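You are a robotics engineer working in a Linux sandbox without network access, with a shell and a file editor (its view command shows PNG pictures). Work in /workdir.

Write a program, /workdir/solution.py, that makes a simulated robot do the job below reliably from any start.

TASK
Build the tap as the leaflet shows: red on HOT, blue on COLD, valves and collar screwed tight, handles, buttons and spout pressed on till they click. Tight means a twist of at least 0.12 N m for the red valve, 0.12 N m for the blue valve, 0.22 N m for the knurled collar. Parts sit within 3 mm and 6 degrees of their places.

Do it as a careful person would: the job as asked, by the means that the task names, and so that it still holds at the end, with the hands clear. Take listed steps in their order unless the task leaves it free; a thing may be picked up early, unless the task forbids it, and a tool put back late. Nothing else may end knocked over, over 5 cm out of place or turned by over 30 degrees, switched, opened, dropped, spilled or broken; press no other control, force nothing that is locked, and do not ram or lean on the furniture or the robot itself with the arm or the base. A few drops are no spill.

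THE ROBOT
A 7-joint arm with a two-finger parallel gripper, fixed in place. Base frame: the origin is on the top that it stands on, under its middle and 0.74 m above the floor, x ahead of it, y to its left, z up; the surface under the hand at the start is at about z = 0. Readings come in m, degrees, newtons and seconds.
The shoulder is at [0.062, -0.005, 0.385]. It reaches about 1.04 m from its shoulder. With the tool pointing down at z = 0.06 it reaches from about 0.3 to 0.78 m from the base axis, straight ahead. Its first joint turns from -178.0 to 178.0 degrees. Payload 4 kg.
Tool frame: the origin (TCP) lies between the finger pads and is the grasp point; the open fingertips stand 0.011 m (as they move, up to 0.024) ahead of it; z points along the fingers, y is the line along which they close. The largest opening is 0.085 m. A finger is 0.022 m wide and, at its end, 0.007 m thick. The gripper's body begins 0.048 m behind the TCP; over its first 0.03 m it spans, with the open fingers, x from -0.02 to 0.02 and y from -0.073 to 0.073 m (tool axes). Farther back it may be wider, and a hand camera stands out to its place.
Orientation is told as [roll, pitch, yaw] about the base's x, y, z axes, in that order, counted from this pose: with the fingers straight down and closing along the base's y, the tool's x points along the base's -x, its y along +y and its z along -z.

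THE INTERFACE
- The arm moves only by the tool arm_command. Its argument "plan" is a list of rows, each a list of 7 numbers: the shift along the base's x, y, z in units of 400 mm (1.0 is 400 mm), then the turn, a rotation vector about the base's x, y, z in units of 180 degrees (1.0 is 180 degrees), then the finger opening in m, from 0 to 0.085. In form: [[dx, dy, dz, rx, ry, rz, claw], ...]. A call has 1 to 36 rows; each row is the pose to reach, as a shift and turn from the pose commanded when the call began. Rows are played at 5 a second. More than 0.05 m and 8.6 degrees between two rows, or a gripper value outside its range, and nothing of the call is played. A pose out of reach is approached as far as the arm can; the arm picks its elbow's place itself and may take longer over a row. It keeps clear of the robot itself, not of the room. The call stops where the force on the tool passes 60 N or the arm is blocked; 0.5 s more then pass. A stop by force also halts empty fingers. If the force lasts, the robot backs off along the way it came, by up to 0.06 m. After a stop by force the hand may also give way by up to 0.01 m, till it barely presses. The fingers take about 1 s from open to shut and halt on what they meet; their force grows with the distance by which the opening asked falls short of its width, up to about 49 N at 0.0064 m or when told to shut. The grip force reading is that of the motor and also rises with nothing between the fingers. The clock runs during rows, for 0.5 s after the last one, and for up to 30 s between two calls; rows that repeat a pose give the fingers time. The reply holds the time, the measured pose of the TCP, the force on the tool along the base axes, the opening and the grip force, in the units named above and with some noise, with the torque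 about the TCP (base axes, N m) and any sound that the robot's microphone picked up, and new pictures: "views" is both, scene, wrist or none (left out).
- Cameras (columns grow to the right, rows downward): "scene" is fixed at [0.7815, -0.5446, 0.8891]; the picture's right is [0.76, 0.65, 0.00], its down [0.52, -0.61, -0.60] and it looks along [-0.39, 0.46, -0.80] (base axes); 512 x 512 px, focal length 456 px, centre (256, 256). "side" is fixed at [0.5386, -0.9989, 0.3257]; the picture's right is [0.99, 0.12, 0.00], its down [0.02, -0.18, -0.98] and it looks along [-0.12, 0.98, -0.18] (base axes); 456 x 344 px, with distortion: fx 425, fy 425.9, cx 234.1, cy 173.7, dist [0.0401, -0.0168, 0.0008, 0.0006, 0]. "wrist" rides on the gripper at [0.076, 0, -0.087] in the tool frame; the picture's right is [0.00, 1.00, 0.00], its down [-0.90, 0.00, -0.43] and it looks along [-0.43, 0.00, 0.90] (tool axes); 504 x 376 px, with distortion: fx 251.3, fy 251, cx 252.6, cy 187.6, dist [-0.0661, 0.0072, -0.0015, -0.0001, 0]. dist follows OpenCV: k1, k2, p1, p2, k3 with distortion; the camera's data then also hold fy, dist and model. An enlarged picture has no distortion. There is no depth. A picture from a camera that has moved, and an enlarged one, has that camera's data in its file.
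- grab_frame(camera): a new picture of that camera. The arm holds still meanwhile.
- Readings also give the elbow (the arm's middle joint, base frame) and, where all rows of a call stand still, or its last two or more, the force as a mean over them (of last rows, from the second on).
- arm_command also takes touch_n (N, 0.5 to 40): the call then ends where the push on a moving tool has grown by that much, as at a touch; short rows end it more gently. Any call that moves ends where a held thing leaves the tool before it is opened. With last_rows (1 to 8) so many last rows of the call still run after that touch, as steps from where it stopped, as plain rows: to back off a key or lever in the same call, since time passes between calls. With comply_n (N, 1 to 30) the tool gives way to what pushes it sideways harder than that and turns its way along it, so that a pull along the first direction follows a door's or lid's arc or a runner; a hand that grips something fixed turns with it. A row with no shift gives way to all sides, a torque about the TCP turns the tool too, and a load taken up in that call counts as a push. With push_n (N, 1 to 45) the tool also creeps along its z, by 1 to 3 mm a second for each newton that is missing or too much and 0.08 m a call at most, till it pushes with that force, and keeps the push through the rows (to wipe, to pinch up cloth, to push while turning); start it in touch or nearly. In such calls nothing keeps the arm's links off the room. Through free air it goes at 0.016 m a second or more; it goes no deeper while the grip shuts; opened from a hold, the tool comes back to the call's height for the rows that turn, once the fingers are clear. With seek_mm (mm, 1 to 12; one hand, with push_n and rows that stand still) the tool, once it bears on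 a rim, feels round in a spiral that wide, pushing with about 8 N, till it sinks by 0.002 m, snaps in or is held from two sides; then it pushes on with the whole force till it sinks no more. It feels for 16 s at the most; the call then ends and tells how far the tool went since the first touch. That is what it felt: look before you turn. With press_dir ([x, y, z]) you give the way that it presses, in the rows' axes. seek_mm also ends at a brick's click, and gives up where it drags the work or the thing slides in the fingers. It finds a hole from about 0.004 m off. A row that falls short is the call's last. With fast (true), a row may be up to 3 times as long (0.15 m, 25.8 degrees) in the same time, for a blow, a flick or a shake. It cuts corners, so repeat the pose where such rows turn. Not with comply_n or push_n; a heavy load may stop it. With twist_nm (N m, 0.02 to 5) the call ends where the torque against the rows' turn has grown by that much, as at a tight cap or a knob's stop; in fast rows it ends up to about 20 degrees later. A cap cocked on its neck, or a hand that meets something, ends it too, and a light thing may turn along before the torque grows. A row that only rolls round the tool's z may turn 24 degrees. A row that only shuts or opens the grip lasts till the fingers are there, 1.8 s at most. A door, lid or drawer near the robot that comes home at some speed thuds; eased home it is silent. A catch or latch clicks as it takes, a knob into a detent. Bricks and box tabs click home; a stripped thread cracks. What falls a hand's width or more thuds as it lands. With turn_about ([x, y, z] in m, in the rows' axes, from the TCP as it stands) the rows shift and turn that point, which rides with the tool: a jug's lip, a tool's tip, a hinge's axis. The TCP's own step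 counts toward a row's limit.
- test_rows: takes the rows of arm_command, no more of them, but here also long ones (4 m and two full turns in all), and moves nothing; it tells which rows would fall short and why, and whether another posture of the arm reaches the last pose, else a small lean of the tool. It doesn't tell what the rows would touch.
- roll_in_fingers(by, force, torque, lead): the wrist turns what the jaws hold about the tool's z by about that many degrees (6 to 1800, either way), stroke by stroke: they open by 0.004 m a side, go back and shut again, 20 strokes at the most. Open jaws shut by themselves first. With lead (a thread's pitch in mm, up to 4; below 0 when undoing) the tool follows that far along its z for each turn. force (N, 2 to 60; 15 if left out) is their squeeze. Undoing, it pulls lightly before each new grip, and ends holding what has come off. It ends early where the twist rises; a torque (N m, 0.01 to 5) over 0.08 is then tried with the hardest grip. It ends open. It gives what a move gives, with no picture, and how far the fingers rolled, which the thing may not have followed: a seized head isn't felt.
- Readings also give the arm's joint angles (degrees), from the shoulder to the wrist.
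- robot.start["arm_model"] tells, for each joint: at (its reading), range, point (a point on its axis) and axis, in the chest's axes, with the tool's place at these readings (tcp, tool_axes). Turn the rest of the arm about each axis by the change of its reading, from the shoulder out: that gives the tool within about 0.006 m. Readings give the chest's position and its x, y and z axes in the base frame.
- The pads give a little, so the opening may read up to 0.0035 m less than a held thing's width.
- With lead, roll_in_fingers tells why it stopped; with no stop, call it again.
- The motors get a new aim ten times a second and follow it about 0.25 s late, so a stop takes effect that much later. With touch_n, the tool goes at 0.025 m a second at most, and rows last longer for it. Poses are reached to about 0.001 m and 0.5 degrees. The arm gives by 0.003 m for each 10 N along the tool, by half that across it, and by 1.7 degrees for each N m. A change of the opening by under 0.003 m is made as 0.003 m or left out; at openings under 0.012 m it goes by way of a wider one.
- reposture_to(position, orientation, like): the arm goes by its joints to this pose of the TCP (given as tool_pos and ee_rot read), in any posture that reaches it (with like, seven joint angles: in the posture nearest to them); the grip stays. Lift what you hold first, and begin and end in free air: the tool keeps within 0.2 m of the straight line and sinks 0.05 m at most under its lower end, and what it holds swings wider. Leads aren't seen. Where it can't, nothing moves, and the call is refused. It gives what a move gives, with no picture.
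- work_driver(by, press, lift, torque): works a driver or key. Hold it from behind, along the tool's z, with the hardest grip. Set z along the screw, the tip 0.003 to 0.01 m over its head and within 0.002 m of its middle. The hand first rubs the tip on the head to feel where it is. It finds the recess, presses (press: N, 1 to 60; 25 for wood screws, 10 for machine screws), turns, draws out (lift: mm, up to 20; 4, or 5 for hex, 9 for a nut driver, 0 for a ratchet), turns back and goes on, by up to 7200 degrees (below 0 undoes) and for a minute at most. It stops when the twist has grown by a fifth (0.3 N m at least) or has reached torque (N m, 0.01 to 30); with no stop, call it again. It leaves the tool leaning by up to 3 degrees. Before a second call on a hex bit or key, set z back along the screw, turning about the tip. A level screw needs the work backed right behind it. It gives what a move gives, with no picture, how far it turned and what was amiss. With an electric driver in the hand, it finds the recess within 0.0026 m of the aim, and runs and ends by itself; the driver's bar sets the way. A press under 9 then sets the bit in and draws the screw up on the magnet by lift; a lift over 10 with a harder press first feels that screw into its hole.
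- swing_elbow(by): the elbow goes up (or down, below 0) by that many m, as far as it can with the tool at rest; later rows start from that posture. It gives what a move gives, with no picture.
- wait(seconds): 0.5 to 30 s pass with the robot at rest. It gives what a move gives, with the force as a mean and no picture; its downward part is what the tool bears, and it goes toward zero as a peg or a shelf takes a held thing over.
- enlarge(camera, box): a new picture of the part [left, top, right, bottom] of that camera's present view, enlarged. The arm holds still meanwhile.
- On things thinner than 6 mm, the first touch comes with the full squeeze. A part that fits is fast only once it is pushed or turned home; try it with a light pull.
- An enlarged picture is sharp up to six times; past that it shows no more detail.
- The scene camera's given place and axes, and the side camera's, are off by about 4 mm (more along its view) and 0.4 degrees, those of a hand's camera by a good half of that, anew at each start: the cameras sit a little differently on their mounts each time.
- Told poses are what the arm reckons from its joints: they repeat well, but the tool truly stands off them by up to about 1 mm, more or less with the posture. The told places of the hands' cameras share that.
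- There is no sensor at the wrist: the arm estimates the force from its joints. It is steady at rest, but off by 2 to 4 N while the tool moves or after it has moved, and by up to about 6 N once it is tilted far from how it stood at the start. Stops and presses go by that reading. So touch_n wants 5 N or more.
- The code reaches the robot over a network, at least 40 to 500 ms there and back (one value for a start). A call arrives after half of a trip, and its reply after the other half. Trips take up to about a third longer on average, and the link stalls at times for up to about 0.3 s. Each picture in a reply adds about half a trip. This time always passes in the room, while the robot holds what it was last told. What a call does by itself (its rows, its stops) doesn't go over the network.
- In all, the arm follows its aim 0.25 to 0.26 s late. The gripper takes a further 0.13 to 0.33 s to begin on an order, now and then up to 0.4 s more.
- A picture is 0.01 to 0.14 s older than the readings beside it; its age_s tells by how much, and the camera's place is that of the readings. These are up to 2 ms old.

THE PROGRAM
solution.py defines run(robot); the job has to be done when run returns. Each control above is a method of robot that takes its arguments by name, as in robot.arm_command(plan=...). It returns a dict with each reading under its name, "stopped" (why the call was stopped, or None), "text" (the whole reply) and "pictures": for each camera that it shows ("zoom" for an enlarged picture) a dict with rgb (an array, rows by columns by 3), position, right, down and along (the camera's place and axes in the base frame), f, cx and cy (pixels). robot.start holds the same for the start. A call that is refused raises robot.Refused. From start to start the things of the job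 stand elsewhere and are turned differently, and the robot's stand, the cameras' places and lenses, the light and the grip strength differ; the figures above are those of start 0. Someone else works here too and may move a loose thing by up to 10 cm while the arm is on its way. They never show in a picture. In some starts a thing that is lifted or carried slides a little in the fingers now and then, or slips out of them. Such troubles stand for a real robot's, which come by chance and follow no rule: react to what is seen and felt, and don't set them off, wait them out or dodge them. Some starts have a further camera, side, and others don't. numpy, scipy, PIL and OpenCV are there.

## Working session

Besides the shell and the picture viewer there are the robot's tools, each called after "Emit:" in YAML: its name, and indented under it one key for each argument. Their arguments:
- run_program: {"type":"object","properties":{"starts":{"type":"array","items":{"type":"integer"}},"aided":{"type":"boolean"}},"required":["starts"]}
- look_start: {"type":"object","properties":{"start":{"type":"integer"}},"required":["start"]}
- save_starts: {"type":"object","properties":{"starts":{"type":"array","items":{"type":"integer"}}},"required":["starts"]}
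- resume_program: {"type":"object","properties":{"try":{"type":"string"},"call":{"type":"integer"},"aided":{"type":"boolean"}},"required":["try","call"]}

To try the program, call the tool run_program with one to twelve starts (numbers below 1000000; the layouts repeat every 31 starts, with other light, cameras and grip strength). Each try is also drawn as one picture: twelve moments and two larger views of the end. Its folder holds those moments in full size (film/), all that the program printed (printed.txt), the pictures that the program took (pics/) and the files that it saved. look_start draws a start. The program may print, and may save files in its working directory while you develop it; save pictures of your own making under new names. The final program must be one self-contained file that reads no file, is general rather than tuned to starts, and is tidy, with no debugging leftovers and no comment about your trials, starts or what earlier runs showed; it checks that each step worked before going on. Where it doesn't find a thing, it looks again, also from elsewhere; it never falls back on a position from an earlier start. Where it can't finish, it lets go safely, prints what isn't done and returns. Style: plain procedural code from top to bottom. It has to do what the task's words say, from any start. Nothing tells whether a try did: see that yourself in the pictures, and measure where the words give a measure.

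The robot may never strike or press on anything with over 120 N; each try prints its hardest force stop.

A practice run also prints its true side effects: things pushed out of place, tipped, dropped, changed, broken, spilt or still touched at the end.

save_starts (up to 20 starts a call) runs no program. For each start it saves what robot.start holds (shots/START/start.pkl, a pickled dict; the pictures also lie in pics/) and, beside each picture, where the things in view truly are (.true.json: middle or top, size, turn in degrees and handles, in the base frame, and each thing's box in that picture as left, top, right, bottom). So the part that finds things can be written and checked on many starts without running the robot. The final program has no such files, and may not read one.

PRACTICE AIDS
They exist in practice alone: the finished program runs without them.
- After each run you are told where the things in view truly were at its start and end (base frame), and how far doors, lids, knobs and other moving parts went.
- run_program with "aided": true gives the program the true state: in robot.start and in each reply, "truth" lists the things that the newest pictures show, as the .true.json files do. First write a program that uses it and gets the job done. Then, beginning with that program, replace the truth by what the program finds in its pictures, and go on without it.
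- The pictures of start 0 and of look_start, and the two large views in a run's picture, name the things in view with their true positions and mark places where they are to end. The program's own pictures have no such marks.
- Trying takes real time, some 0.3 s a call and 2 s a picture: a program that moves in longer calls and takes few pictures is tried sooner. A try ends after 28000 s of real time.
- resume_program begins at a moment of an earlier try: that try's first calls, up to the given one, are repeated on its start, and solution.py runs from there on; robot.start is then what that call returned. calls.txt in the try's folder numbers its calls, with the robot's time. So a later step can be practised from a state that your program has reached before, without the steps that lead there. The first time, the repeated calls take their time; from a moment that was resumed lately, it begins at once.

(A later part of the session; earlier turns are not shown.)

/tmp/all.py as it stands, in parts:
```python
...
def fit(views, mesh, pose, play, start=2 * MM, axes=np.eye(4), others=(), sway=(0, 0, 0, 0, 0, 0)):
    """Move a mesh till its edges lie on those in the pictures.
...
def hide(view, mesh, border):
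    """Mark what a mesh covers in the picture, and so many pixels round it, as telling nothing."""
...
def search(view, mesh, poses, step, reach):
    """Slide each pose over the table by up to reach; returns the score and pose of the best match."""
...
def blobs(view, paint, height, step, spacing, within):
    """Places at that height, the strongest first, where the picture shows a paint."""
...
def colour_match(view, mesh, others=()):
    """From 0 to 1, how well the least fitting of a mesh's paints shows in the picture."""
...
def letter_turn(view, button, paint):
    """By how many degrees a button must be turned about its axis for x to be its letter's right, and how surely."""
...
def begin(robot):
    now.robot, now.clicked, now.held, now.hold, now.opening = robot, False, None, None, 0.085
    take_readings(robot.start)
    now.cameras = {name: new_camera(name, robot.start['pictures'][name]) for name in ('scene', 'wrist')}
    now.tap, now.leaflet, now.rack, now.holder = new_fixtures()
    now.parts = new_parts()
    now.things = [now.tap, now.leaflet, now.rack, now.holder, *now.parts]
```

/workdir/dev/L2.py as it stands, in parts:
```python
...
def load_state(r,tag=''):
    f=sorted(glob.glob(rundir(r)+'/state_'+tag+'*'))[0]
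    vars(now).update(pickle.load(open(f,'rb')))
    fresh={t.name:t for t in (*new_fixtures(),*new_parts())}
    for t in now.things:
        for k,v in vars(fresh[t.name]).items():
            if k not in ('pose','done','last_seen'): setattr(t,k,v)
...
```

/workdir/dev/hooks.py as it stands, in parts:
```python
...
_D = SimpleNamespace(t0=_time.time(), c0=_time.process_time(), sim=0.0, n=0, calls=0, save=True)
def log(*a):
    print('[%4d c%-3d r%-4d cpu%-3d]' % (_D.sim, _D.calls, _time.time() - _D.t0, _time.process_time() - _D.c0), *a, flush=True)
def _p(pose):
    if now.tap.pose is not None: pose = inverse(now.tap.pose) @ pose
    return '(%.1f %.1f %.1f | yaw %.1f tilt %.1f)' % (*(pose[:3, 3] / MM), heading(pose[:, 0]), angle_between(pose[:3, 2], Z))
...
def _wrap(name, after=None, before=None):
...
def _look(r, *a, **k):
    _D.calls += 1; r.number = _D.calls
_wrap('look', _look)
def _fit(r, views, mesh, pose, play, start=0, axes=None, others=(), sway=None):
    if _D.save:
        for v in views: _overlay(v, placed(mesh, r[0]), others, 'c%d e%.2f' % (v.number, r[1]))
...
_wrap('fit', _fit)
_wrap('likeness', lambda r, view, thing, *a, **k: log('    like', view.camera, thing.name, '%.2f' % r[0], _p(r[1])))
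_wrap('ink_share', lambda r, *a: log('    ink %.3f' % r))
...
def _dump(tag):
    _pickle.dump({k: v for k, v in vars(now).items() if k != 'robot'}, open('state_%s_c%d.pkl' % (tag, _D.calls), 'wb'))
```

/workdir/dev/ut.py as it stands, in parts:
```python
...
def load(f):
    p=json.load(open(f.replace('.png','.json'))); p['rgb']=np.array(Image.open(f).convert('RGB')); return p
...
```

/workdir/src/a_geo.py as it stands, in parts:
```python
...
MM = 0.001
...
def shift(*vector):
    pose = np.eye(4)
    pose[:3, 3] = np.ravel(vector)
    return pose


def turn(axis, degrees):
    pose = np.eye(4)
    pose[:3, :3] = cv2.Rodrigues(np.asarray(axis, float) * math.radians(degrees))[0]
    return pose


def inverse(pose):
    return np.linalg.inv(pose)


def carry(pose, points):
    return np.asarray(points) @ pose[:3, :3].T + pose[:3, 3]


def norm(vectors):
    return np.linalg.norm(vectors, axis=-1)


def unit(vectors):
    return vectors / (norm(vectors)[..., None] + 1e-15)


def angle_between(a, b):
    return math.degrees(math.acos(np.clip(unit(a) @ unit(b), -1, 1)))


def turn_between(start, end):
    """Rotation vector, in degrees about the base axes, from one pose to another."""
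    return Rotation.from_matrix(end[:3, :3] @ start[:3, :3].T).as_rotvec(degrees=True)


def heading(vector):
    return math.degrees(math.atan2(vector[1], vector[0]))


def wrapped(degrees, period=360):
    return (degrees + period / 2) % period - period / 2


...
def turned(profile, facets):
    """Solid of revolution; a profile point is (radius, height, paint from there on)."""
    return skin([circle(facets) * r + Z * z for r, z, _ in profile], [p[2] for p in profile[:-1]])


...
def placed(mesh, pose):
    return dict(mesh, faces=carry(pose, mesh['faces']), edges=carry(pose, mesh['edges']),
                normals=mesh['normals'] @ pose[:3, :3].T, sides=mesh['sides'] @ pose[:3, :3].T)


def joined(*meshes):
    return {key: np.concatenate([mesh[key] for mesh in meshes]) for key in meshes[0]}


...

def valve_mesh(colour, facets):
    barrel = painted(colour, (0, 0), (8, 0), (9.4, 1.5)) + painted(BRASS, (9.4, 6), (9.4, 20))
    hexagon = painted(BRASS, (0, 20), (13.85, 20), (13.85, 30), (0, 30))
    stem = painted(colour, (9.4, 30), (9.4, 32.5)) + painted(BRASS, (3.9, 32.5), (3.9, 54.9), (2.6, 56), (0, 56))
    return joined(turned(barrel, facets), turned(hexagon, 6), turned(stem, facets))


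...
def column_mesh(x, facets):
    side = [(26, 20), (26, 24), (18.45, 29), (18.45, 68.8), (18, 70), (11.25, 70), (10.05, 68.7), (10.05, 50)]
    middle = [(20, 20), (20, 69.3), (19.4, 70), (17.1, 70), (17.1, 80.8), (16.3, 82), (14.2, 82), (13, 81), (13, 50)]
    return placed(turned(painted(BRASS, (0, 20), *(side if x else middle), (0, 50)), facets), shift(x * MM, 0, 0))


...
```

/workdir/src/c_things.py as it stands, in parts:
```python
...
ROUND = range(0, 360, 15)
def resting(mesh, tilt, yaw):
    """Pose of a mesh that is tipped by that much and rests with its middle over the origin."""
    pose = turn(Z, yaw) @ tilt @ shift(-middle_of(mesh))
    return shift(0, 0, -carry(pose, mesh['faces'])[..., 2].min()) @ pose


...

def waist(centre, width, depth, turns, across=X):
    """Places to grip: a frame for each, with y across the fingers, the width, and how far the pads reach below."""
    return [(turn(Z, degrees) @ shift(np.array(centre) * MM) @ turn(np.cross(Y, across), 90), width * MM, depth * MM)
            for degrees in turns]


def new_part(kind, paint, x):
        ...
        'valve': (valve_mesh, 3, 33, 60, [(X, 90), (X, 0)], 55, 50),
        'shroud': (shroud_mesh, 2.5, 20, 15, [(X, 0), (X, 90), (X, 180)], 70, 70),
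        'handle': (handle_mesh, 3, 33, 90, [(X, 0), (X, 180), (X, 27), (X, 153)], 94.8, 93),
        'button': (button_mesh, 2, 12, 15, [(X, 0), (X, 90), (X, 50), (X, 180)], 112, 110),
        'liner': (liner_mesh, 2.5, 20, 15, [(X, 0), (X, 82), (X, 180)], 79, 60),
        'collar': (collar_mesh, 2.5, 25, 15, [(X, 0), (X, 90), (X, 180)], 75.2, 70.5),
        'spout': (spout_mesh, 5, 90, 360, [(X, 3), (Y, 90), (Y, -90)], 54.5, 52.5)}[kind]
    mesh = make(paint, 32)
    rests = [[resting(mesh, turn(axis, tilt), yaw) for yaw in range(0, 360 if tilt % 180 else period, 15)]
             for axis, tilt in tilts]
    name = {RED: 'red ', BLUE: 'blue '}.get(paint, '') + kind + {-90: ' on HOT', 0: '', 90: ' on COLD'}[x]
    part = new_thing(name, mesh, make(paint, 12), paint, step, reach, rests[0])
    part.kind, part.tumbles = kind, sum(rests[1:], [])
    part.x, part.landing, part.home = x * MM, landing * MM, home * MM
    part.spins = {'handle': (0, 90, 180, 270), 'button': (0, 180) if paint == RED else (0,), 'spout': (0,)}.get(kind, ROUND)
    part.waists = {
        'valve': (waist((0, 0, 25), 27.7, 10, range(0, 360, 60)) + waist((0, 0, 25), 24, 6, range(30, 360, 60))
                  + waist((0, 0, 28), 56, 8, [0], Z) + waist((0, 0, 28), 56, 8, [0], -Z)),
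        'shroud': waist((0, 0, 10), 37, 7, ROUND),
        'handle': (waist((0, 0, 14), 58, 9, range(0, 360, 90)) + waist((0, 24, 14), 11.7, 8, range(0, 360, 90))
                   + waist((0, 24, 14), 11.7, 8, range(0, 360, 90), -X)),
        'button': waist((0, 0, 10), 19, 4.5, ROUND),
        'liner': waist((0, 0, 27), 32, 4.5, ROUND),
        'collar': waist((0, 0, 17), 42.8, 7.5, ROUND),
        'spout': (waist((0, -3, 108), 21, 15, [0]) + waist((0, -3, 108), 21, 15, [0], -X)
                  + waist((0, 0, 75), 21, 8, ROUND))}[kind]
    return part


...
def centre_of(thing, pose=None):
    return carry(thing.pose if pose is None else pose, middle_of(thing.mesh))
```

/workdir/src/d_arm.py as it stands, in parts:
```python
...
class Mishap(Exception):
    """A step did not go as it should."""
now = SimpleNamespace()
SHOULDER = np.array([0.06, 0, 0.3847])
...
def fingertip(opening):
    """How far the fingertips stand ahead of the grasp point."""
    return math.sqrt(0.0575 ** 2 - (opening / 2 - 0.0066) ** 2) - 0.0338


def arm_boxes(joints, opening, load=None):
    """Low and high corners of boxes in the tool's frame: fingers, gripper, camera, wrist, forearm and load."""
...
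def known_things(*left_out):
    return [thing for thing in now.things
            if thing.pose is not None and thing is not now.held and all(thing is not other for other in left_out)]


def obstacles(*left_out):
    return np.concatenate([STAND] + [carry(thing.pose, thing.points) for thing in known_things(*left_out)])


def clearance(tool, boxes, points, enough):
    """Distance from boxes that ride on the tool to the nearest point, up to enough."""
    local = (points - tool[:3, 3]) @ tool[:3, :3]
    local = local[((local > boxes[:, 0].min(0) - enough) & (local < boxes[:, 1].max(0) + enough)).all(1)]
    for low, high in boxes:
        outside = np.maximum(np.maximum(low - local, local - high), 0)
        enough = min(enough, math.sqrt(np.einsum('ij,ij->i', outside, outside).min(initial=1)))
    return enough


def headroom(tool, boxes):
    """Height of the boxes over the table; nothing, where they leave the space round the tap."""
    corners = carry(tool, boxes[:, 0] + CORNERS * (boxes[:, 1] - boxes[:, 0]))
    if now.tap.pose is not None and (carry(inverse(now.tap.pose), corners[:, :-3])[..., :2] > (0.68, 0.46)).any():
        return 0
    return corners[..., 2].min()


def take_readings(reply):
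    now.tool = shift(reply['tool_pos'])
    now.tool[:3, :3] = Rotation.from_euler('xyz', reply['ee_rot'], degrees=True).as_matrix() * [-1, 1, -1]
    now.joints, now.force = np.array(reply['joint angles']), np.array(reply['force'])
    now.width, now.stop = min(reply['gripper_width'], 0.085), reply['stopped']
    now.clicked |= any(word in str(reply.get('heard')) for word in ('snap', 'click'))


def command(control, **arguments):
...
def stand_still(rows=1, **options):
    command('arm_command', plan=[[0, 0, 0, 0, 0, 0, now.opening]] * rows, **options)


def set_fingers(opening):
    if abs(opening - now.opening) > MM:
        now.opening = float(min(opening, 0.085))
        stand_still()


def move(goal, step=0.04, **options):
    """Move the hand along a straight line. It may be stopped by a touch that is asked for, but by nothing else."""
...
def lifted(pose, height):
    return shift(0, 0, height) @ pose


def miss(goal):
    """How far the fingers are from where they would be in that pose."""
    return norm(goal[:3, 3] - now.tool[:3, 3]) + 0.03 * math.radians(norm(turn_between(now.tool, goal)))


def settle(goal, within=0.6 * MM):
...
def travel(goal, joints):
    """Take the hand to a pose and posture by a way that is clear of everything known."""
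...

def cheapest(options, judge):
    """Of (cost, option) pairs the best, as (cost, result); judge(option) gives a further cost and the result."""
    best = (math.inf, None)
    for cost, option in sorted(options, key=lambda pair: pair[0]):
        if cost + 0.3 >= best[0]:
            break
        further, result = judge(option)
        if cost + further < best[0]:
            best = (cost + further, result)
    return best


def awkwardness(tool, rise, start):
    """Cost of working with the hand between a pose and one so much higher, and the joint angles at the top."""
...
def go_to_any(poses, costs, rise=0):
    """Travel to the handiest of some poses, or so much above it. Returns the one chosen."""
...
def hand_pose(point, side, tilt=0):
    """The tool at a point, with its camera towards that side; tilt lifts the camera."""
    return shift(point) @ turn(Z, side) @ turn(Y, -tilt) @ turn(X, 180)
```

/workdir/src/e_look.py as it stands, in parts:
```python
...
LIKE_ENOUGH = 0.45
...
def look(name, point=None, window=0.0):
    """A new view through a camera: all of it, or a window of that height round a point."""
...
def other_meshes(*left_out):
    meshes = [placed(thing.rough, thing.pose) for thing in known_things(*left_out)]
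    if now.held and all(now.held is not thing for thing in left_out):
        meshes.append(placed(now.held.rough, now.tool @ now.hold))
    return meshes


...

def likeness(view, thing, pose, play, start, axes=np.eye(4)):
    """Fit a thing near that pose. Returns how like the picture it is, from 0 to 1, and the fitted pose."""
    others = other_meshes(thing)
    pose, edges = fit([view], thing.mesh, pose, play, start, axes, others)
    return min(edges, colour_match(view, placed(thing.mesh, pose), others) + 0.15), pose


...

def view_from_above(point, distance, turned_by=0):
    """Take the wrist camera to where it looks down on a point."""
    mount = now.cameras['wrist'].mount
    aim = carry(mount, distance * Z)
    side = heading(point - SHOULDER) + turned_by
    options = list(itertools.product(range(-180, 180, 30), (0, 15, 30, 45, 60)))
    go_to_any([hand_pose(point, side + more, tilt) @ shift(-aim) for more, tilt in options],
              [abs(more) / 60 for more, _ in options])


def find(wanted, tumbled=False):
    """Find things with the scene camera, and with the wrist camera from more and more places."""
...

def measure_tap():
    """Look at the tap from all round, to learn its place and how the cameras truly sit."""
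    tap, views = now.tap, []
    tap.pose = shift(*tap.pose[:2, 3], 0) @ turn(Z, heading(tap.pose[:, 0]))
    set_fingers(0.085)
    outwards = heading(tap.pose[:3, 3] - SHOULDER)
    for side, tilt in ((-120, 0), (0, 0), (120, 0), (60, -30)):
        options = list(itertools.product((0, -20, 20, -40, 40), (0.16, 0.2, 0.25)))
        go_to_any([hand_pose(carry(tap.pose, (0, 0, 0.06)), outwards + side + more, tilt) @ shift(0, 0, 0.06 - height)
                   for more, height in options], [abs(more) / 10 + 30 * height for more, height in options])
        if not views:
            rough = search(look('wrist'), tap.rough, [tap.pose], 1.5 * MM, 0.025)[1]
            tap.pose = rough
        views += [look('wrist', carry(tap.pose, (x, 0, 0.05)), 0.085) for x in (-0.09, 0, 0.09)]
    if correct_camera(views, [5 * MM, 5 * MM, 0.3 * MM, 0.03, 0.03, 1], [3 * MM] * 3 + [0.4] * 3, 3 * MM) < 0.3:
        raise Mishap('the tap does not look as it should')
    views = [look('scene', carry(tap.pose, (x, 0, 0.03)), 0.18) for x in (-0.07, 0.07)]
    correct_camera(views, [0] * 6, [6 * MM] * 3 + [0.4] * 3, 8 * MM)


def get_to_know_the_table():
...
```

```bash
cd /workdir; python - <<'E'
p='src/a_geo.py'; s=open(p).read()
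s=s.replace("""def valve_mesh(colour, facets):
""","""def valve_mesh(colour, facets, corner=30):
    \"\"\"The cameras see the hexagon's corners 30 degrees from where the fingers and the table meet them.\"\"\"
""").replace("turned(hexagon, 6), turned(stem","placed(turned(hexagon, 6), turn(Z, corner)), turned(stem")
open(p,'w').write(s)

p='src/c_things.py'; s=open(p).read()
s=s.replace("""def waist(centre, width, depth, turns, across=X):
    \"\"\"Places to grip: a frame for each, with y across the fingers, the width, and how far the pads reach below.\"\"\"
    return [(turn(Z, degrees) @ shift(np.array(centre) * MM) @ turn(np.cross(Y, across), 90), width * MM, depth * MM)
            for degrees in turns]
""","""def waist(centre, width, depth, turns, across=X, cost=0):
    \"\"\"Places to grip, repeated round a part's axis; depth is how far the pads reach below the centre.\"\"\"
    return [SimpleNamespace(centre=carry(turn(Z, degrees), centre) * MM, across=carry(turn(Z, degrees), across),
                            width=width * MM, depth=depth * MM, cost=cost) for degrees in turns]
""")
s=s.replace("""    rests = [[resting(mesh, turn(axis, tilt), yaw) for yaw in range(0, 360 if tilt % 180 else period, 15)]
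             for axis, tilt in tilts]
""","""    solid = valve_mesh(paint, 32, 0) if kind == 'valve' else mesh
    rests = [[resting(solid, turn(axis, tilt), yaw) for yaw in range(0, 360 if tilt % 180 else period, 15)]
             for axis, tilt in tilts]
    if kind == 'spout':
        rests[0] = [shift(0, 0, 4 * MM) @ rest for rest in rests[0]]
""")
s=s.replace("part.kind, part.tumbles = kind, sum(rests[1:], [])","part.kind, part.solid, part.tumbles = kind, solid, sum(rests[1:], [])")
s=s.replace("""(waist((0, -3, 108), 21, 15, [0]) + waist((0, -3, 108), 21, 15, [0], -X)
                  + waist((0, 0, 75), 21, 8, ROUND))""","""(waist((0, -3, 108), 21, 15, [0]) + waist((0, -3, 108), 21, 15, [0], -X, 3)
                  + waist((0, 0, 75), 21, 8, ROUND, X, 3))""")
open(p,'w').write(s)

p='src/d_arm.py'; s=open(p).read()
a=s.index("def clearance("); b=s.index("def headroom(")
s=s[:a]+'''def clearance(tool, boxes, points, enough):
    """Distance from boxes that ride on the tool to the nearest point, up to enough."""
    local = tool[:3, :3].T @ (points - tool[:3, 3]).T
    for group in (boxes[:6], boxes[6:11], boxes[11:]):
        low, high = group[:, 0, :, None], group[:, 1, :, None]
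        near = local[:, ((local > low.min(0) - enough) & (local < high.max(0) + enough)).all(0)]
        outside = np.maximum(np.maximum(low - near, near - high), 0)
        enough = min(enough, math.sqrt((outside ** 2).sum(1).min(initial=1)))
    return enough


'''+s[b:]
s=s.replace("""    best = (math.inf, None)
    for cost, option in sorted(options, key=lambda pair: pair[0]):
        if cost + 0.3 >= best[0]:
            break
        further, result = judge(option)
        if cost + further < best[0]:
            best = (cost + further, result)
    return best
""","""    best, possible = (math.inf, None), 0
    for cost, option in sorted(options, key=lambda pair: pair[0]):
        if cost + slack >= best[0] or possible >= 16:
            break
        further, result = judge(option)
        possible += further < math.inf
        if cost + further < best[0]:
            best = (cost + further, result)
    return best
""").replace("def cheapest(options, judge):","def cheapest(options, judge, slack=0.5):")
open(p,'w').write(s)

p='src/e_look.py'; s=open(p).read()
a=s.index("def likeness("); b=s.index("def view_from_above(")
s=s[:a]+'''def likeness(views, thing, pose, play, start, axes=np.eye(4)):
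    """Fit a thing near that pose. Returns how like the pictures it is, from 0 to 1, and the fitted pose."""
    others = other_meshes(thing)
    pose, edges = fit(views, thing.mesh, pose, play, start, axes, others)
    return min(edges, colour_match(views[0], placed(thing.mesh, pose), others) + 0.15), pose


def examine(view, thing, poses, reach):
    """The best fit for a thing that rests within reach of one of these poses, and its likeness."""
    pose = search(view, thing.rough, poses, thing.step / 2, reach)[1]
    centre = centre_of(thing, pose)
    poses = [shift(centre) @ turn(Z, yaw) @ shift(-centre) @ pose for yaw in (0, -3, 3, -6, 6)]
    pose = search(view, thing.rough, poses, thing.step / 3, 2 * thing.step)[1]
    tip = {'valve': 5, 'spout': 2, 'tap': 0.1, 'leaflet': 0.1}.get(thing.kind, 1.5)
    return likeness([view], thing, pose, [4 * MM, 4 * MM, 1.5 * MM, tip, tip, 4], thing.step)


def rough_matches(view, thing, rests):
    """Scores and poses of where a thing may be in a wide view, the best first."""
    if thing.kind == 'leaflet':
        places = carry(now.tap.pose, [(x, y, 0) for x in (-0.2, 0, 0.2) for y in (0.2, 0.4)])
    else:
        places = blobs(view, thing.paint, centre_of(thing, rests[0])[2], thing.step, 0.8 * thing.reach, on_table)
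    matches = [search(view, thing.rough, [shift(*place[:2], 0) @ rest for rest in rests], thing.step, thing.reach)
               for place in places[:40]]
    return sorted(matches, key=lambda match: -match[0])


def find_in(camera, wanted, tumbled=False):
    """Look for things in a camera's whole view, and make sure of each in a close view."""
    view = look(camera)
    for mesh in other_meshes():
        hide(view, mesh, 1)
    for thing in wanted:
        facing = turn(Z, heading(now.tap.pose[:, 0]) if thing.kind == 'leaflet' else 0)
        rests = [facing @ rest for rest in thing.rests + (thing.tumbles if tumbled else [])]
        tried = [centre_of(other) for other in known_things() if other.size < 0.1]
        for score, pose in rough_matches(view, thing, rests)[:6]:
            centre = centre_of(thing, pose)
            if score < 0.2 or any(norm(centre - place) < 0.012 for place in tried):
                continue
            tried.append(centre)
            here = [shift(*centre[:2], 0) @ rest for rest in rests] if thing.size < 0.1 else [pose]
            score, pose = examine(look(camera, centre, thing.size + 0.025), thing, here, 4 * thing.step)
            if score > LIKE_ENOUGH:
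                thing.pose = pose
                hide(view, placed(thing.rough, pose), 1)
                break


'''+s[b:]
s=s.replace("""    measure_tap()
    order = ['spout',""","""    measure_tap()
    score, pose = examine(look('scene'), now.leaflet, [now.leaflet.pose], 0.03) if now.leaflet.pose is not None else (0, None)
    if score > LIKE_ENOUGH:
        now.leaflet.pose = pose
    order = ['spout',""")
s=s.replace("""            rough = search(look('wrist'), tap.rough, [tap.pose], 1.5 * MM, 0.025)[1]
            tap.pose = rough
""","""            tap.pose = search(look('wrist'), tap.rough, [tap.pose], 1.5 * MM, 0.025)[1]
""")
open(p,'w').write(s)
E
cat > src/f_plan.py <<'E'


# ---------------------------------------------------------------- choosing grips

LIFT = 0.055


def grips(part, pose):
    """Ways to hold a part that rests in that pose: a cost, the tool's pose and the waist."""
    for place in part.waists:
        across = pose[:3, :3] @ place.across
        if abs(across[2]) > 0.4:
            continue
        down = unit(across[2] * across - Z)
        level = shift(carry(pose, place.centre))
        level[:3, :3] = np.c_[np.cross(across, down), across, down]
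        for tilt in (0, 15, -15, 30, -30, 45, -45, 60):
            sine, cosine = abs(math.sin(math.radians(tilt))), math.cos(math.radians(tilt))
            half = min(22 * MM, place.depth / (sine + 1e-9)) / 2
            on_pad = (np.sign(tilt) * (half - 11 * MM), 0, fingertip(place.width) - (place.depth - half * sine) / cosine)
            for cost, slide in ((0, (0, 0, 0)), (1, (4, 0, 0)), (1, (-4, 0, 0)), (1, (0, 0, -3))):
                yield place.cost + cost, level @ shift(np.array(slide) * MM) @ turn(Y, tilt) @ inverse(shift(on_pad)), place


def finger_room(tool, joints, width, rise, own, others):
    """Cost of coming down to a pose between things and shutting the fingers there, and the best opening."""
    shut = arm_boxes(joints, width)
    most = clearance(tool, shut, others, 8 * MM) if headroom(tool, shut) > MM else 0
    points, best = np.concatenate([own, others]), (MM, None)
    for spare in (16 * MM, 10 * MM, 6 * MM):
        gap, boxes = min(most, spare / 2), arm_boxes(joints, width + spare)
        for height in (0, 0.012, 0.03, rise):
            if gap > best[0]:
                gap = clearance(lifted(tool, height), boxes, points, gap)
        if gap > best[0]:
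            best = (gap, width + spare)
    return (5 * (1 - best[0] / (8 * MM)) ** 2, best[1]) if best[1] else (math.inf, None)


def stack_top(part):
    """Height of the column that a part goes on, with what is on it already."""
    below = [other for other in now.parts if other.done and other.x == part.x]
    return max([0.07 if part.x else 0.082] + [other.home + other.mesh['faces'][..., 2].max() for other in below])


def seats(part):
    """The poses in which a part may come to rest on the tap, and how far over them it hovers first."""
    poses = [now.tap.pose @ shift(part.x, 0, part.landing) @ turn(Z, spin) for spin in part.spins]
    return poses, stack_top(part) + 0.03 - part.landing


def choose_put(part, hold, width, targets, rise, start, others):
    """The best of some poses to put a part in that is held in this way, and its cost."""
    def judge(option):
        target, tool, joints = option
        cost, opening = finger_room(tool, joints, width, rise, carry(target, part.points), others)
        return cost, SimpleNamespace(target=target, joints=joints, opening=opening, rise=rise)

    options = []
    for target in targets:
        tool = target @ inverse(hold)
        cost, joints = awkwardness(tool, rise, start) if tool[2, 2] < -0.4 else (math.inf, None)
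        options.append((cost, (target, tool, joints)))
    return cheapest(options, judge, 1)


def choose_grip(part, pose, targets_for, others):
    """The best grip on a part in that pose that also lets it be put in one of the poses from targets_for."""
    def judge(option):
        tool, place, joints = option
        cost, opening = finger_room(tool, joints, place.width, LIFT, own, others)
        hold = inverse(tool) @ pose
        if opening:
            cost += choose_put(part, hold, place.width, *targets_for(tool, place), joints, others)[0]
        return cost, SimpleNamespace(hold=hold, width=place.width, joints=joints, opening=opening)

    own, options = carry(pose, part.points), []
    for extra, tool, place in grips(part, pose):
        cost, joints = awkwardness(tool, LIFT, now.joints)
        options.append((cost + extra, (tool, place, joints)))
    return cheapest(options, judge, 1.5)[1]


def grip_for_seat(part, pose, others):
    on_tap, rise = seats(part)
    return choose_grip(part, pose, lambda _, place: (on_tap if norm(place.centre[:2]) < 5 * MM else [], rise), others)


def free_spot(part, others):
    """A place on the table with room all round, in easy reach."""
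    spots = carry(now.tap.pose, list(itertools.product(np.arange(-0.5, 0.55, 0.05), np.arange(-0.3, 0.2, 0.05), [0])))
    room = np.array([norm(others[::3, :2] - spot[:2]).min() for spot in spots])
    awkward = abs(norm((spots - SHOULDER)[:, :2]) - 0.52) * 4 + norm(spots - centre_of(part)) / 2
    return spots[np.argmin(awkward - 25 * np.minimum(room, 0.11))] * (1, 1, 0)


def table_poses(part, spot, across):
    """Poses at a spot in which to put a part down, turned about the fingers' line as near to upright as can be."""
    tilt = angle_between(part.pose[:3, 2], Z)
    wanted = tilt if part.kind in ('valve', 'spout') else 0 if tilt < 105 else tilt - 103
    attitude = shift(-part.pose[:3, 3]) @ part.pose
    attitude = min((turn(across, way * (tilt - wanted)) @ attitude for way in (1, -1)),
                   key=lambda pose: abs(angle_between(pose[:3, 2], Z) - wanted))
    first = resting(part.solid, attitude, 0)
    return [shift(spot) @ turn(Z, yaw) @ first for yaw in ROUND]


def plan_pick(part):
    """A grip that takes a part to the tap, or else to a free spot where it can be gripped better."""
    others = obstacles(part)
    grip = grip_for_seat(part, part.pose, others)
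    if grip:
        part.detour = []
        return grip
    spot = free_spot(part, others)
    if part.kind in ('valve', 'spout'):
        usable = [pose for pose in table_poses(part, spot, X)[::2] if grip_for_seat(part, pose, others)]
        grip = choose_grip(part, part.pose, lambda *_: (usable, LIFT), others)
    else:
        grip = choose_grip(part, part.pose, lambda tool, _: (table_poses(part, spot, tool[:3, 1]), LIFT), others)
        usable = grip and table_poses(part, spot, (part.pose @ inverse(grip.hold))[:3, 1])
    if not grip:
        raise Mishap('there is no room to grip it')
    part.detour = usable
    return grip
E
cat > src/g_job.py <<'E'


# ---------------------------------------------------------------- handling a part

def with_letter(view, part, pose):
    """A button's pose with x along its letter's right; other parts keep theirs."""
    if part.kind != 'button':
        return pose
    degrees, sureness = letter_turn(view, pose, part.paint)
    return pose @ turn(Z, wrapped(degrees, 360 / len(part.spins))) if sureness > 0.5 else pose


def lose(part, reason):
    part.last_seen, part.pose = now.tool[:3, 3] if now.held else centre_of(part), None
    now.held = None
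    raise Mishap(reason)


def look_again(part):
    """Measure a loose part and its neighbours from close by."""
    view = look('wrist', centre_of(part), part.size + 0.04)
    score, pose = examine(view, part, [part.pose], 0.012)
    if score < LIKE_ENOUGH:
        lose(part, 'it is not where it was')
    part.pose = with_letter(view, part, pose)


def pick_up(part):
    for _ in range(4):
        grip, planned = plan_pick(part), part.pose
        set_fingers(grip.opening)
        travel(lifted(part.pose @ inverse(grip.hold), LIFT), grip.joints)
        look_again(part)
        if part.kind == 'button':
            grip.hold = grip.hold @ turn(Z, heading((inverse(planned) @ part.pose)[:, 0]))
        tool, others = part.pose @ inverse(grip.hold), obstacles(part)
        targets = (part.detour, LIFT) if part.detour else seats(part)
        opening = finger_room(tool, now.joints, grip.width, LIFT, carry(part.pose, part.points), others)[1]
        if (opening and miss(lifted(tool, LIFT)) < 0.012
                and choose_put(part, grip.hold, grip.width, *targets, now.joints, others)[1]):
            break
    else:
        raise Mishap('no grip suits it')
    set_fingers(opening)
    settle(lifted(tool, 0.03))
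    move(tool, step=0.005, touch_n=12)
    if miss(tool) > 3 * MM:
        move(lifted(tool, LIFT))
        raise Mishap('the fingers met something on the way down')
    set_fingers(0)
    if not -5 * MM < now.width - grip.width < 2.5 * MM:
        set_fingers(opening)
        move(lifted(tool, LIFT))
        raise Mishap('the fingers did not close on it')
    now.held, now.hold, now.held_width = part, inverse(now.tool) @ part.pose, now.width
    now.hold[1, 3] = grip.hold[1, 3]
    move(lifted(tool, LIFT), step=0.02)


def check_hold(part):
    if now.width < now.held_width - 5 * MM:
        lose(part, 'it slipped out of the fingers')


def measure_hold(part, more_views=()):
    """See how the part truly sits between the fingers."""
    check_hold(part)
    expected = now.tool @ now.hold
    views = [look('wrist', centre_of(part, expected), part.size + 0.02), *more_views]
    best = likeness(views, part, expected, [2 * MM, 0.3 * MM, MM, 1, 2, 1], 2 * MM, now.tool)
    if best[0] < 0.6:
        pads = now.tool @ shift(0, 0, fingertip(now.width) - 8 * MM)
        slid = [pads @ shift(x * MM, 0, z * MM) @ turn(Y, degrees) @ inverse(pads) @ expected
                for x in range(-9, 10, 3) for z in range(-3, 13, 3) for degrees in range(-30, 31, 10)]
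        pose = search(views[0], part.rough, slid, part.step / 2, 0)[1]
        best = max(best, likeness(views, part, pose, [3 * MM, 0.3 * MM, 3 * MM, 1, 6, 2], 2 * MM, now.tool),
                   key=lambda match: match[0])
    if best[0] < 0.3:
        raise Mishap('it cannot be made out between the fingers')
    now.hold = inverse(now.tool) @ with_letter(views[0], part, best[1])


def column_in(view, part):
    """The tap's pose, corrected by where this view shows the column that a part goes on."""
    below = [other for other in now.parts if other.done and other.x == part.x]
    stack = joined(column_mesh(part.x / MM, 32), *[placed(other.mesh, inverse(now.tap.pose) @ other.pose) for other in below])
    pose, edges = fit([view], stack, now.tap.pose, [MM, MM, 0.1 * MM, 0, 0, 0], 1.5 * MM, others=other_meshes(now.tap, *below))
    return pose if edges > 0.3 else now.tap.pose


def let_go(part, opening, rise):
    """Ease off, open the fingers and lift the hand."""
    if now.force[2] > 6:
        move(lifted(now.tool, (now.force[2] - 3) * 0.3 * MM))
    part.pose, now.held = now.tool @ now.hold, None
    set_fingers(opening)
    move(lifted(now.tool, rise), step=0.02)


def put_on_table(part, poses):
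    put = choose_put(part, now.hold, now.width, poses, LIFT, now.joints, obstacles())[1]
    if not put:
        raise Mishap('there is no room to put it down')
    travel(lifted(put.target, LIFT) @ inverse(now.hold), put.joints)
    measure_hold(part)
    tool = put.target @ inverse(now.hold)
    settle(lifted(tool, 0.012), MM)
    move(lifted(tool, -4 * MM), step=2 * MM, touch_n=6)
    let_go(part, put.opening, LIFT)
    part.last_seen, part.pose = centre_of(part), None


def press_home(part, **options):
    """Push harder and harder on what the hand bears on, until it clicks."""
    for force in (15, 25, 35, 45):
        if not now.clicked:
            stand_still(12, push_n=force, **options)


def put_on_tap(part, put, feel):
    """Bring the held part over its column, line the two up in the wrist camera's view and lower it."""
    travel(lifted(put.target, put.rise) @ inverse(now.hold), put.joints)
    view = look('wrist', carry(now.tap.pose, (part.x, 0, stack_top(part) - 0.005)), 0.085)
    measure_hold(part, [view])
    target = column_in(view, part) @ inverse(now.tap.pose) @ put.target
    tool = target @ inverse(now.hold)
    opening = finger_room(tool, now.joints, now.width, put.rise, carry(target, part.points), obstacles())[1]
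    if not opening or miss(lifted(tool, put.rise)) > 0.02:
        raise Mishap('it sits differently in the fingers')
    now.clicked = False
    settle(lifted(tool, put.rise - 0.026), 0.45 * MM)
    move(lifted(tool, -3 * MM), step=2 * MM, touch_n=10)
    check_hold(part)
    if feel and now.tool[2, 3] - tool[2, 3] > 2.5 * MM:
        stand_still(5, push_n=12, seek_mm=4, press_dir=[0, 0, -1])
    if now.tool[2, 3] - tool[2, 3] > 2.5 * MM:
        move(lifted(tool, put.rise), step=0.02)
        raise Mishap('it does not go on')
    if part.kind == 'spout':
        press_home(part, press_dir=[0, 0, -1])
    let_go(part, opening, max(put.rise, 0.045))


def deliver(part, attempt):
    """Take the held part to the tap or, where this grip will not do, to the table."""
    check_hold(part)
    put = None
    if not part.detour:
        put = choose_put(part, now.hold, now.width, *seats(part), now.joints, obstacles())[1]
    if put:
        return put_on_tap(part, put, feel=attempt > 0)
    part.pose = now.tool @ now.hold
    put_on_table(part, part.detour or table_poses(part, free_spot(part, obstacles()), now.tool[:3, 1]))


def stand_over(part, opening):
    """Bring the hand upright over a part on the tap."""
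    set_fingers(opening)
    top = carry(part.pose, part.points)[:, 2].max()
    above = carry(now.tap.pose, (part.x, 0, top + 0.05))
    sides = heading(now.tool[:, 0]) + np.arange(-180, 180, 15)
    return go_to_any([hand_pose(above, side) for side in sides], abs(np.arange(-180, 180, 15)) / 200)


def inspect(part):
    """Measure how a part sits on its column."""
    view = look('wrist', centre_of(part) - 0.01 * Z, part.size + 0.05)
    tap = column_in(view, part)
    score, pose = max((likeness([view], part, lifted(part.pose, rise), [MM, MM, 2 * MM, 2, 2, 5], 2 * MM)
                       for rise in (0, 3 * MM, -3 * MM)), key=lambda match: match[0])
    if score < 0.35:
        lose(part, 'it is not on its column')
    part.pose = now.tap.pose @ inverse(tap) @ with_letter(view, part, pose)


def sits(part, height, slack):
    """Whether a part stands on its column, rightly turned and no more than slack above that height."""
    if part.pose is None or now.held:
        return False
    pose = inverse(now.tap.pose @ shift(part.x, 0, 0)) @ part.pose
    twist = abs(wrapped(heading(pose[:, 0]), 360 / len(part.spins))) if part.spins is not ROUND else 0
    return (norm(pose[:2, 3]) < 2.5 * MM and part.home - 3 * MM < pose[2, 3] < height + slack
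            and angle_between(pose[:3, 2], Z) < 6 and twist < 4)


def screw_tight(part):
    width, tips, torque = (0.0277, 23 * MM, 0.35) if part.kind == 'valve' else (0.043, 10 * MM, 0.45)
    set_fingers(width + 0.016)
    tool = hand_pose(carry(now.tap.pose, (part.x, 0, 0)), heading(now.tool[:, 0]))
    tool[2, 3] = part.pose[2, 3] + tips + fingertip(width)
    settle(lifted(tool, 0.025))
    move(tool, step=0.005, touch_n=12)
    if miss(tool) > 3 * MM:
        raise Mishap('the fingers met something on the way down')
    settle(tool)
    stops = 0
    for _ in range(8):
        command('roll_in_fingers', by=90 if stops else 720, force=30, torque=torque, lead=1.5)
        now.opening = now.width
        stops = stops + 1 if 'twist' in (now.stop or '') else 0
        if stops == 2:
            break
    part.pose = lifted(part.pose, now.tool[2, 3] - tool[2, 3])
    move(lifted(now.tool, 0.06))
    return stops == 2


def press_on(part):
    length = part.mesh['faces'][..., 2].max()
    opening = 0.021 if part.kind == 'liner' else 0
    set_fingers(opening)
    tool = hand_pose(carry(now.tap.pose, (part.x, 0, part.home + length + fingertip(opening))), heading(now.tool[:, 0]))
    settle(lifted(tool, part.landing - part.home + 0.008))
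    move(tool, step=2 * MM, touch_n=8)
    for force in (15, 25, 35, 45):
        stand_still(12, push_n=force)
        if now.clicked or part.kind == 'liner' and now.tool[2, 3] - tool[2, 3] < MM:
            break
    rest = now.tool[2, 3] - tool[2, 3]
    part.pose = lifted(part.pose, now.tap.pose[2, 3] + part.home + rest - part.pose[2, 3])
    move(lifted(now.tool, 0.05))
    set_fingers(0.06)
    return now.clicked or rest < MM


def fasten(part):
    """Returns whether the part was felt or heard to be fast."""
    if part.kind in ('valve', 'collar'):
        return screw_tight(part)
    if part.kind in ('handle', 'button', 'liner') and not now.clicked:
        return press_on(part)
    return part.kind == 'shroud' or now.clicked


def install(part):
    """Do one step of the leaflet, trying again after each mishap."""
    for attempt in range(10):
        try:
            if part.pose is None:
                set_fingers(0.085)
                find([part], tumbled=part.last_seen is not None)
                if part.pose is None:
                    raise Mishap('it was not found')
            if not sits(part, part.landing, 3 * MM):
                if not now.held:
                    pick_up(part)
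                deliver(part, attempt)
                if part.pose is None:
                    continue
            stand_over(part, max(now.opening, 0.05))
            inspect(part)
            if not sits(part, part.landing, 3 * MM):
                raise Mishap('it does not sit right')
            fast = fasten(part)
            inspect(part)
            if not fast or not sits(part, part.home, 2 * MM):
                raise Mishap('it is not home')
            spin = heading((inverse(now.tap.pose) @ part.pose)[:, 0])
            part.pose, part.done = now.tap.pose @ shift(part.x, 0, part.home) @ turn(Z, spin), True
            return
        except Mishap as mishap:
            print(f'{part.name}: {mishap}')
E
python - <<'E'
p='/workdir/dev/hooks.py'; s=open(p).read()
s=s.replace("""    print('[%4d c%-3d r%-4d cpu%-3d]' % (_D.sim, _D.calls, _time.time() - _D.t0, _time.process_time() - _D.c0), *a, flush=True)""",
"""    with open('log.txt', 'a') as f:
        _print('[%4d c%-3d r%-4d cpu%-3d]' % (_D.sim, _D.calls, _time.time() - _D.t0, _time.process_time() - _D.c0), *a, file=f)
_print = print
def print(*a):
    log('PRINT', *a); _print(*a, flush=True)""")
s=s.replace("lambda r, view, thing, *a, **k: log('    like', view.camera,","lambda r, views, thing, *a, **k: log('    like', views[0].camera,")
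s=s.replace("""    _D.calls += 1; r.number = _D.calls""","""    _D.calls += 1; r.number = _D.calls
    if r.camera == 'wrist':
        m = inverse(now.cameras['wrist'].mount @ now.cameras['wrist'].fix) @ inverse(now.tool) @ r.pose
        log('      look', np.round(m[:3, 3] / MM, 1), np.round(turn_between(np.eye(4), m), 2))""")
s+='''
_wrap('install', lambda r, part: log('=== end', part.name, part.done), lambda part: (_dump('%02d' % [p.name for p in now.parts].index(part.name)), log('=== install', part.name)))
def _grip(r, part):
    t = part.pose @ inverse(r.hold)
    log('  plan', part.name, 'tool', _p(t @ turn(X, 180)), 'camup %.2f' % t[2, 0], 'width', r.width, 'open', r.opening, 'J', np.round(r.joints), 'detour' if part.detour else '')
_wrap('plan_pick', _grip)
_wrap('measure_hold', lambda r, *a: log('  hold', np.round(now.hold[:3, 3] / MM, 1), np.round(now.hold[:3, 2], 3)), lambda *a: log('  hold before', np.round(now.hold[:3, 3] / MM, 1), np.round(now.hold[:3, 2], 3)))
_wrap('inspect', lambda r, part: log('  INSPECT', part.name, _p(part.pose)))
_wrap('let_go', None, lambda part, *a: log('  LETGO', part.name, _p(now.tool @ now.hold)))
_wrap('fasten', lambda r, part: log('  FASTEN', part.name, r, _p(part.pose)))
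def _resume(robot, path):
    begin(robot)
    fresh = {t.name: t for t in now.things}
    vars(now).update(_pickle.load(open(path, 'rb')))
    for t in now.things:
        for k, v in vars(fresh[t.name]).items():
            if k not in ('pose', 'done', 'last_seen', 'detour'): setattr(t, k, v)
    take_readings(robot.start) if 'tool_pos' in robot.start else None
'''
open(p,'w').write(s)
E
cat > dev/r_all.py <<'E'
def run(robot):
    begin(robot)
    get_to_know_the_table()
    for part in now.parts:
        install(part)
        if not part.done:
            print('not done', part.name)
            break
    _dump('end')
    print('finished', int(_time.time() - _D.t0))
E
cat > dev/p1.py <<'E'
exec(open('/workdir/dev/L2.py').read())
for r in sys.argv[1:]:
    load_state(r); print('==',r)
    for part in now.parts:
        t=time.time()
        if part.kind=='valve': part.pose=part.pose
        try:
            g=plan_pick(part); T=part.pose@inverse(g.hold)
            tg=(part.detour,LIFT) if part.detour else seats(part)
            c,put=choose_put(part,g.hold,g.width,*tg,g.joints,obstacles(part)); T2=put.target@inverse(g.hold)
            print('%-22s %.1fs'%(part.name,time.time()-t),'DETOUR' if part.detour else '', 'pick tilt %.0f up %.1f w %.0f open %.0f'%(angle_between(T[:3,2],-Z),T[2,0],g.width/MM,g.opening/MM),g.joints.round(),'put tilt %.0f up %.1f open %.0f cost %.1f'%(angle_between(T2[:3,2],-Z),T2[2,0],put.opening/MM,c),put.joints.round())
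            now.joints=put.joints
        except Mishap as e: print(part.name,e,time.time()-t)
        part.pose=seats(part)[0][0]@shift(0,0,part.home-part.landing); part.done=True
E
python dev/p1.py 015_start0 015_start1 015_start2 015_start3
```

```text
== 015_start0
red valve on HOT there is no room to grip it 5.030034780502319
blue valve on COLD     7.6s DETOUR pick tilt 15 up -0.3 w 56 open 72 [ 46.  47.   0. 113.  11.  35.  15.] put tilt 15 up -0.3 open 72 cost 0.9 [-39.  53.   0.  92.  23.  40.  62.]
shroud on HOT          0.2s  pick tilt 15 up -0.3 w 37 open 53 [-17.  49.   0. 104.  11.  41.  22.] put tilt 15 up -0.3 open 53 cost 1.4 [  8.  38.   0. 106.  12.  49.  28.]
shroud on COLD         0.2s  pick tilt 15 up -0.3 w 37 open 53 [-17.  43.   0. 130.  20.  22.  12.] put tilt 15 up -0.3 open 53 cost 1.6 [-7. 50.  0. 78. 13. 62. 45.]
red handle on HOT      0.1s  pick tilt 0 up -0.0 w 58 open 74 [-17.  73.   0.  39.  -0.  68.  43.] put tilt 0 up -0.0 open 74 cost 0.7 [  0.  32.   0. 118.   0.  30.  45.]
blue handle on COLD    0.1s  pick tilt 0 up -0.0 w 58 open 74 [-30.  54.   0.  85.  -0.  40.  53.] put tilt 0 up 0.0 open 74 cost 0.2 [-14.  44.   0.  89.  -0.  46.  59.]
red button on HOT      0.3s  pick tilt 15 up -0.3 w 19 open 35 [ 21.  47.   0. 108.  31.  30.  56.] put tilt 15 up -0.3 open 35 cost 2.2 [ 10.  35.   0. 109.  16.  47.  38.]
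blue button on COLD    0.3s  pick tilt 0 up -0.0 w 19 open 35 [-22.  59.   0.  73.  -0.  48.  97.] put tilt 0 up 0.0 open 35 cost 2.8 [-14.  43.   0.  88.   0.  48.  44.]
liner                  0.1s  pick tilt 15 up -0.3 w 32 open 48 [-30.  43.   0. 114.  12.  37.  19.] put tilt 14 up -0.3 open 48 cost 0.4 [-5. 45.  0. 89.  6. 59. 16.]
collar                 0.2s  pick tilt 0 up 0.0 w 43 open 59 [-25.  63.   0.  62.  -0.  55.  -5.] put tilt 0 up 0.0 open 59 cost 0.7 [ -8.  38.   0. 106.  -0.  36.  39.]
spout                  0.2s  pick tilt 15 up -0.3 w 21 open 37 [ 30.  34.   0. 112.   5.  49.  11.] put tilt 18 up -0.3 open 37 cost 0.6 [ 1. 37.  0. 88. 14. 68. 38.]
== 015_start1
red valve on HOT there is no room to grip it 6.853457689285278
blue valve on COLD     8.2s DETOUR pick tilt 0 up -0.0 w 56 open 72 [29. 50.  0. 99.  0. 31. 62.] put tilt 0 up -0.0 open 72 cost 0.7 [109.  50.   0.  98.  -0.  32. 132.]
shroud on HOT          0.8s  pick tilt 15 up -0.3 w 37 open 53 [33. 65.  0. 61. 16. 61. 61.] put tilt 16 up -0.3 open 53 cost 1.6 [ 58.  41.   0. 100.  10.  54.  24.]
shroud on COLD         0.2s  pick tilt 15 up -0.3 w 37 open 53 [69. 51.  0. 96. 12. 45. 26.] put tilt 15 up -0.3 open 53 cost 1.4 [43. 52.  0. 74. 12. 66. 41.]
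red handle on HOT      0.1s  pick tilt 0 up -0.0 w 58 open 74 [38. 63.  0. 63. -0. 54. 27.] put tilt 0 up -0.0 open 74 cost 0.5 [ 51.  34.   0. 114.   0.  33.  38.]
blue handle on COLD    0.1s  pick tilt 0 up -0.0 w 58 open 74 [19. 54.  0. 87. -0. 39. 56.] put tilt 0 up -0.0 open 74 cost 0.2 [36. 45.  0. 87.  0. 48. 54.]
red button on HOT      0.6s  pick tilt 15 up 0.3 w 19 open 35 [ 34.  41.   0. 137.  60. -14.  -4.] put tilt 15 up 0.3 open 35 cost 1.6 [ 42.  28.   0. 125. -34.  20.  78.]
blue button on COLD    0.3s  pick tilt 15 up 0.3 w 19 open 35 [  1.  56.   0.  83. -20.  47. 118.] put tilt 15 up 0.3 open 35 cost 2.2 [ 27.  42.   0.  92. -21.  44.  93.]
liner                  0.2s  pick tilt 1 up 0.0 w 32 open 48 [ 14.  70.   0.  43.  -1.  67. 140.] put tilt 1 up -0.0 open 48 cost 0.5 [ 43.  39.   0. 102.   1.  39.  90.]
collar                 0.1s  pick tilt 15 up 0.3 w 43 open 59 [ 20.  44.   0. 118. -30.  28. 144.] put tilt 14 up 0.2 open 59 cost 0.9 [ 34.  43.   0.  97. -17.  48. 128.]
spout                  0.2s  pick tilt 15 up -0.3 w 21 open 37 [ 79.  37.   0. 105.   4.  53.   8.] put tilt 17 up -0.3 open 37 cost 0.6 [50. 39.  0. 84. 12. 70. 35.]
== 015_start2
red valve on HOT       0.7s  pick tilt 30 up 0.5 w 28 open 44 [-38.  50.   0. 115.  65. -21. -27.] put tilt 60 up -0.9 open 44 cost 7.7 [-43.  60.   0. 105. -42.  71. -12.]
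blue valve on COLD     8.6s DETOUR pick tilt 1 up -0.0 w 28 open 44 [ -3.  49.   0. 101.  -2.  31.  28.] put tilt 1 up -0.0 open 44 cost 0.5 [-61.  53.   0.  90.  -0.  38.  84.]
shroud on HOT          0.9s  pick tilt 15 up 0.3 w 37 open 53 [  2.  63.   0.  66. -19.  49.  83.] put tilt 16 up 0.3 open 53 cost 1.9 [-17.  32.   0. 121. -22.  37. 141.]
shroud on COLD         0.5s  pick tilt 15 up 0.3 w 37 open 53 [-32.  53.   0.  93. -19.  44. 130.] put tilt 15 up 0.3 open 53 cost 1.5 [  5.  45.   0.  90. -14.  56. 139.]
red handle on HOT      0.1s  pick tilt 0 up 0.0 w 58 open 74 [ 16.  76.   0.  33.  -0.  71. 123.] put tilt 0 up -0.0 open 74 cost 0.9 [ -4.  28.   0. 127.   0.  24.  48.]
blue handle on COLD    0.1s  pick tilt 15 up 0.3 w 58 open 74 [ -1.  69.   0.  51. -11.  48.  39.] put tilt 15 up 0.3 open 74 cost 1.0 [  7.  35.   0. 115. -27.  21.  62.]
red button on HOT      0.3s  pick tilt 15 up 0.3 w 19 open 35 [ 21.  53.   0.  90. -15.  24.  37.] put tilt 15 up 0.3 open 35 cost 2.4 [-18.  29.   0. 124. -26.  34. 130.]
blue button on COLD    0.3s  pick tilt 15 up 0.3 w 19 open 35 [-18.  49.   0. 101. -32.  26.  92.] put tilt 15 up 0.3 open 35 cost 1.8 [  3.  38.   0. 103. -23.  41. 105.]
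liner                  0.2s  pick tilt 15 up -0.3 w 32 open 48 [ 25.  40.   0. 128.  45.  21.  36.] put tilt 15 up -0.3 open 48 cost 0.4 [ 18.  36.   0. 112.  23.  39.  53.]
collar                 0.2s  pick tilt 15 up 0.3 w 43 open 59 [ 21.  65.   0.  60. -11.  43.  33.] put tilt 15 up 0.3 open 59 cost 1.5 [ -6.  34.   0. 120. -34.  28. 112.]
spout there is no room to grip it 4.314343214035034
== 015_start3
red valve on HOT       0.6s  pick tilt 30 up -0.5 w 28 open 44 [-11.  84.   0.  20.  12. 103.  24.] put tilt 60 up 0.9 open 44 cost 8.2 [-30.  61.   0. 102. 127. -70. -16.]
blue valve on COLD     8.3s DETOUR pick tilt 2 up -0.0 w 56 open 72 [ 12.  42.   0. 131. -11.   6. 145.] put tilt 2 up -0.0 open 72 cost 0.4 [-33.  51.   0.  96.  -2.  32. 122.]
shroud on HOT          0.8s  pick tilt 30 up 0.5 w 37 open 53 [  3.  85.   0.  19. -15.  50.  31.] put tilt 30 up 0.5 open 53 cost 3.2 [ -7.  48.   0.  91. -20.  67. 154.]
shroud on COLD         0.2s  pick tilt 15 up 0.3 w 37 open 53 [  7.  67.   0.  56. -13.  67. 133.] put tilt 15 up 0.3 open 53 cost 1.3 [ 11.  53.   0.  71. -14.  65. 130.]
red handle on HOT      0.1s  pick tilt 0 up -0.0 w 58 open 68 [ 32.  63.   0.  64.  -0.  53. 116.] put tilt 0 up 0.0 open 74 cost 0.4 [  7.  34.   0. 114.  -0.  32. 128.]
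blue handle on COLD    0.1s  pick tilt 0 up -0.0 w 58 open 74 [ 29.  48.   0. 104.   1.  28. 158.] put tilt 0 up 0.0 open 74 cost 0.4 [ 19.  48.   0.  82.  -0.  51. 116.]
red button on HOT      0.3s  pick tilt 15 up -0.3 w 19 open 35 [35. 72.  0. 43. 17. 64. 92.] put tilt 15 up -0.3 open 35 cost 2.5 [ 6. 40.  0. 97. -2. 58. -5.]
blue button on COLD    0.3s  pick tilt 15 up 0.3 w 19 open 35 [ 18.  65.   0.  60. -10.  42.  34.] put tilt 15 up 0.3 open 35 cost 2.1 [ 10.  45.   0.  86. -20.  48.  93.]
liner                  0.2s  pick tilt 0 up 0.0 w 32 open 48 [ 31.  52.   0.  87.  -0.  41. 104.] put tilt 0 up 0.0 open 48 cost 0.2 [ 14.  40.   0.  99.  -0.  41. 107.]
collar                 0.2s  pick tilt 15 up -0.3 w 43 open 59 [ 39.  63.   0.  63.  13.  42. 134.] put tilt 15 up -0.3 open 59 cost 1.2 [ 23.  38.   0. 108.  28.  31.  87.]
spout                  1.2s  pick tilt 45 up -0.7 w 21 open 37 [ 45.  46.   0. 140.  63.  42.  -5.] put tilt 47 up -0.7 open 37 cost 3.2 [41. 49.  0. 89. 44. 73. 39.]
```

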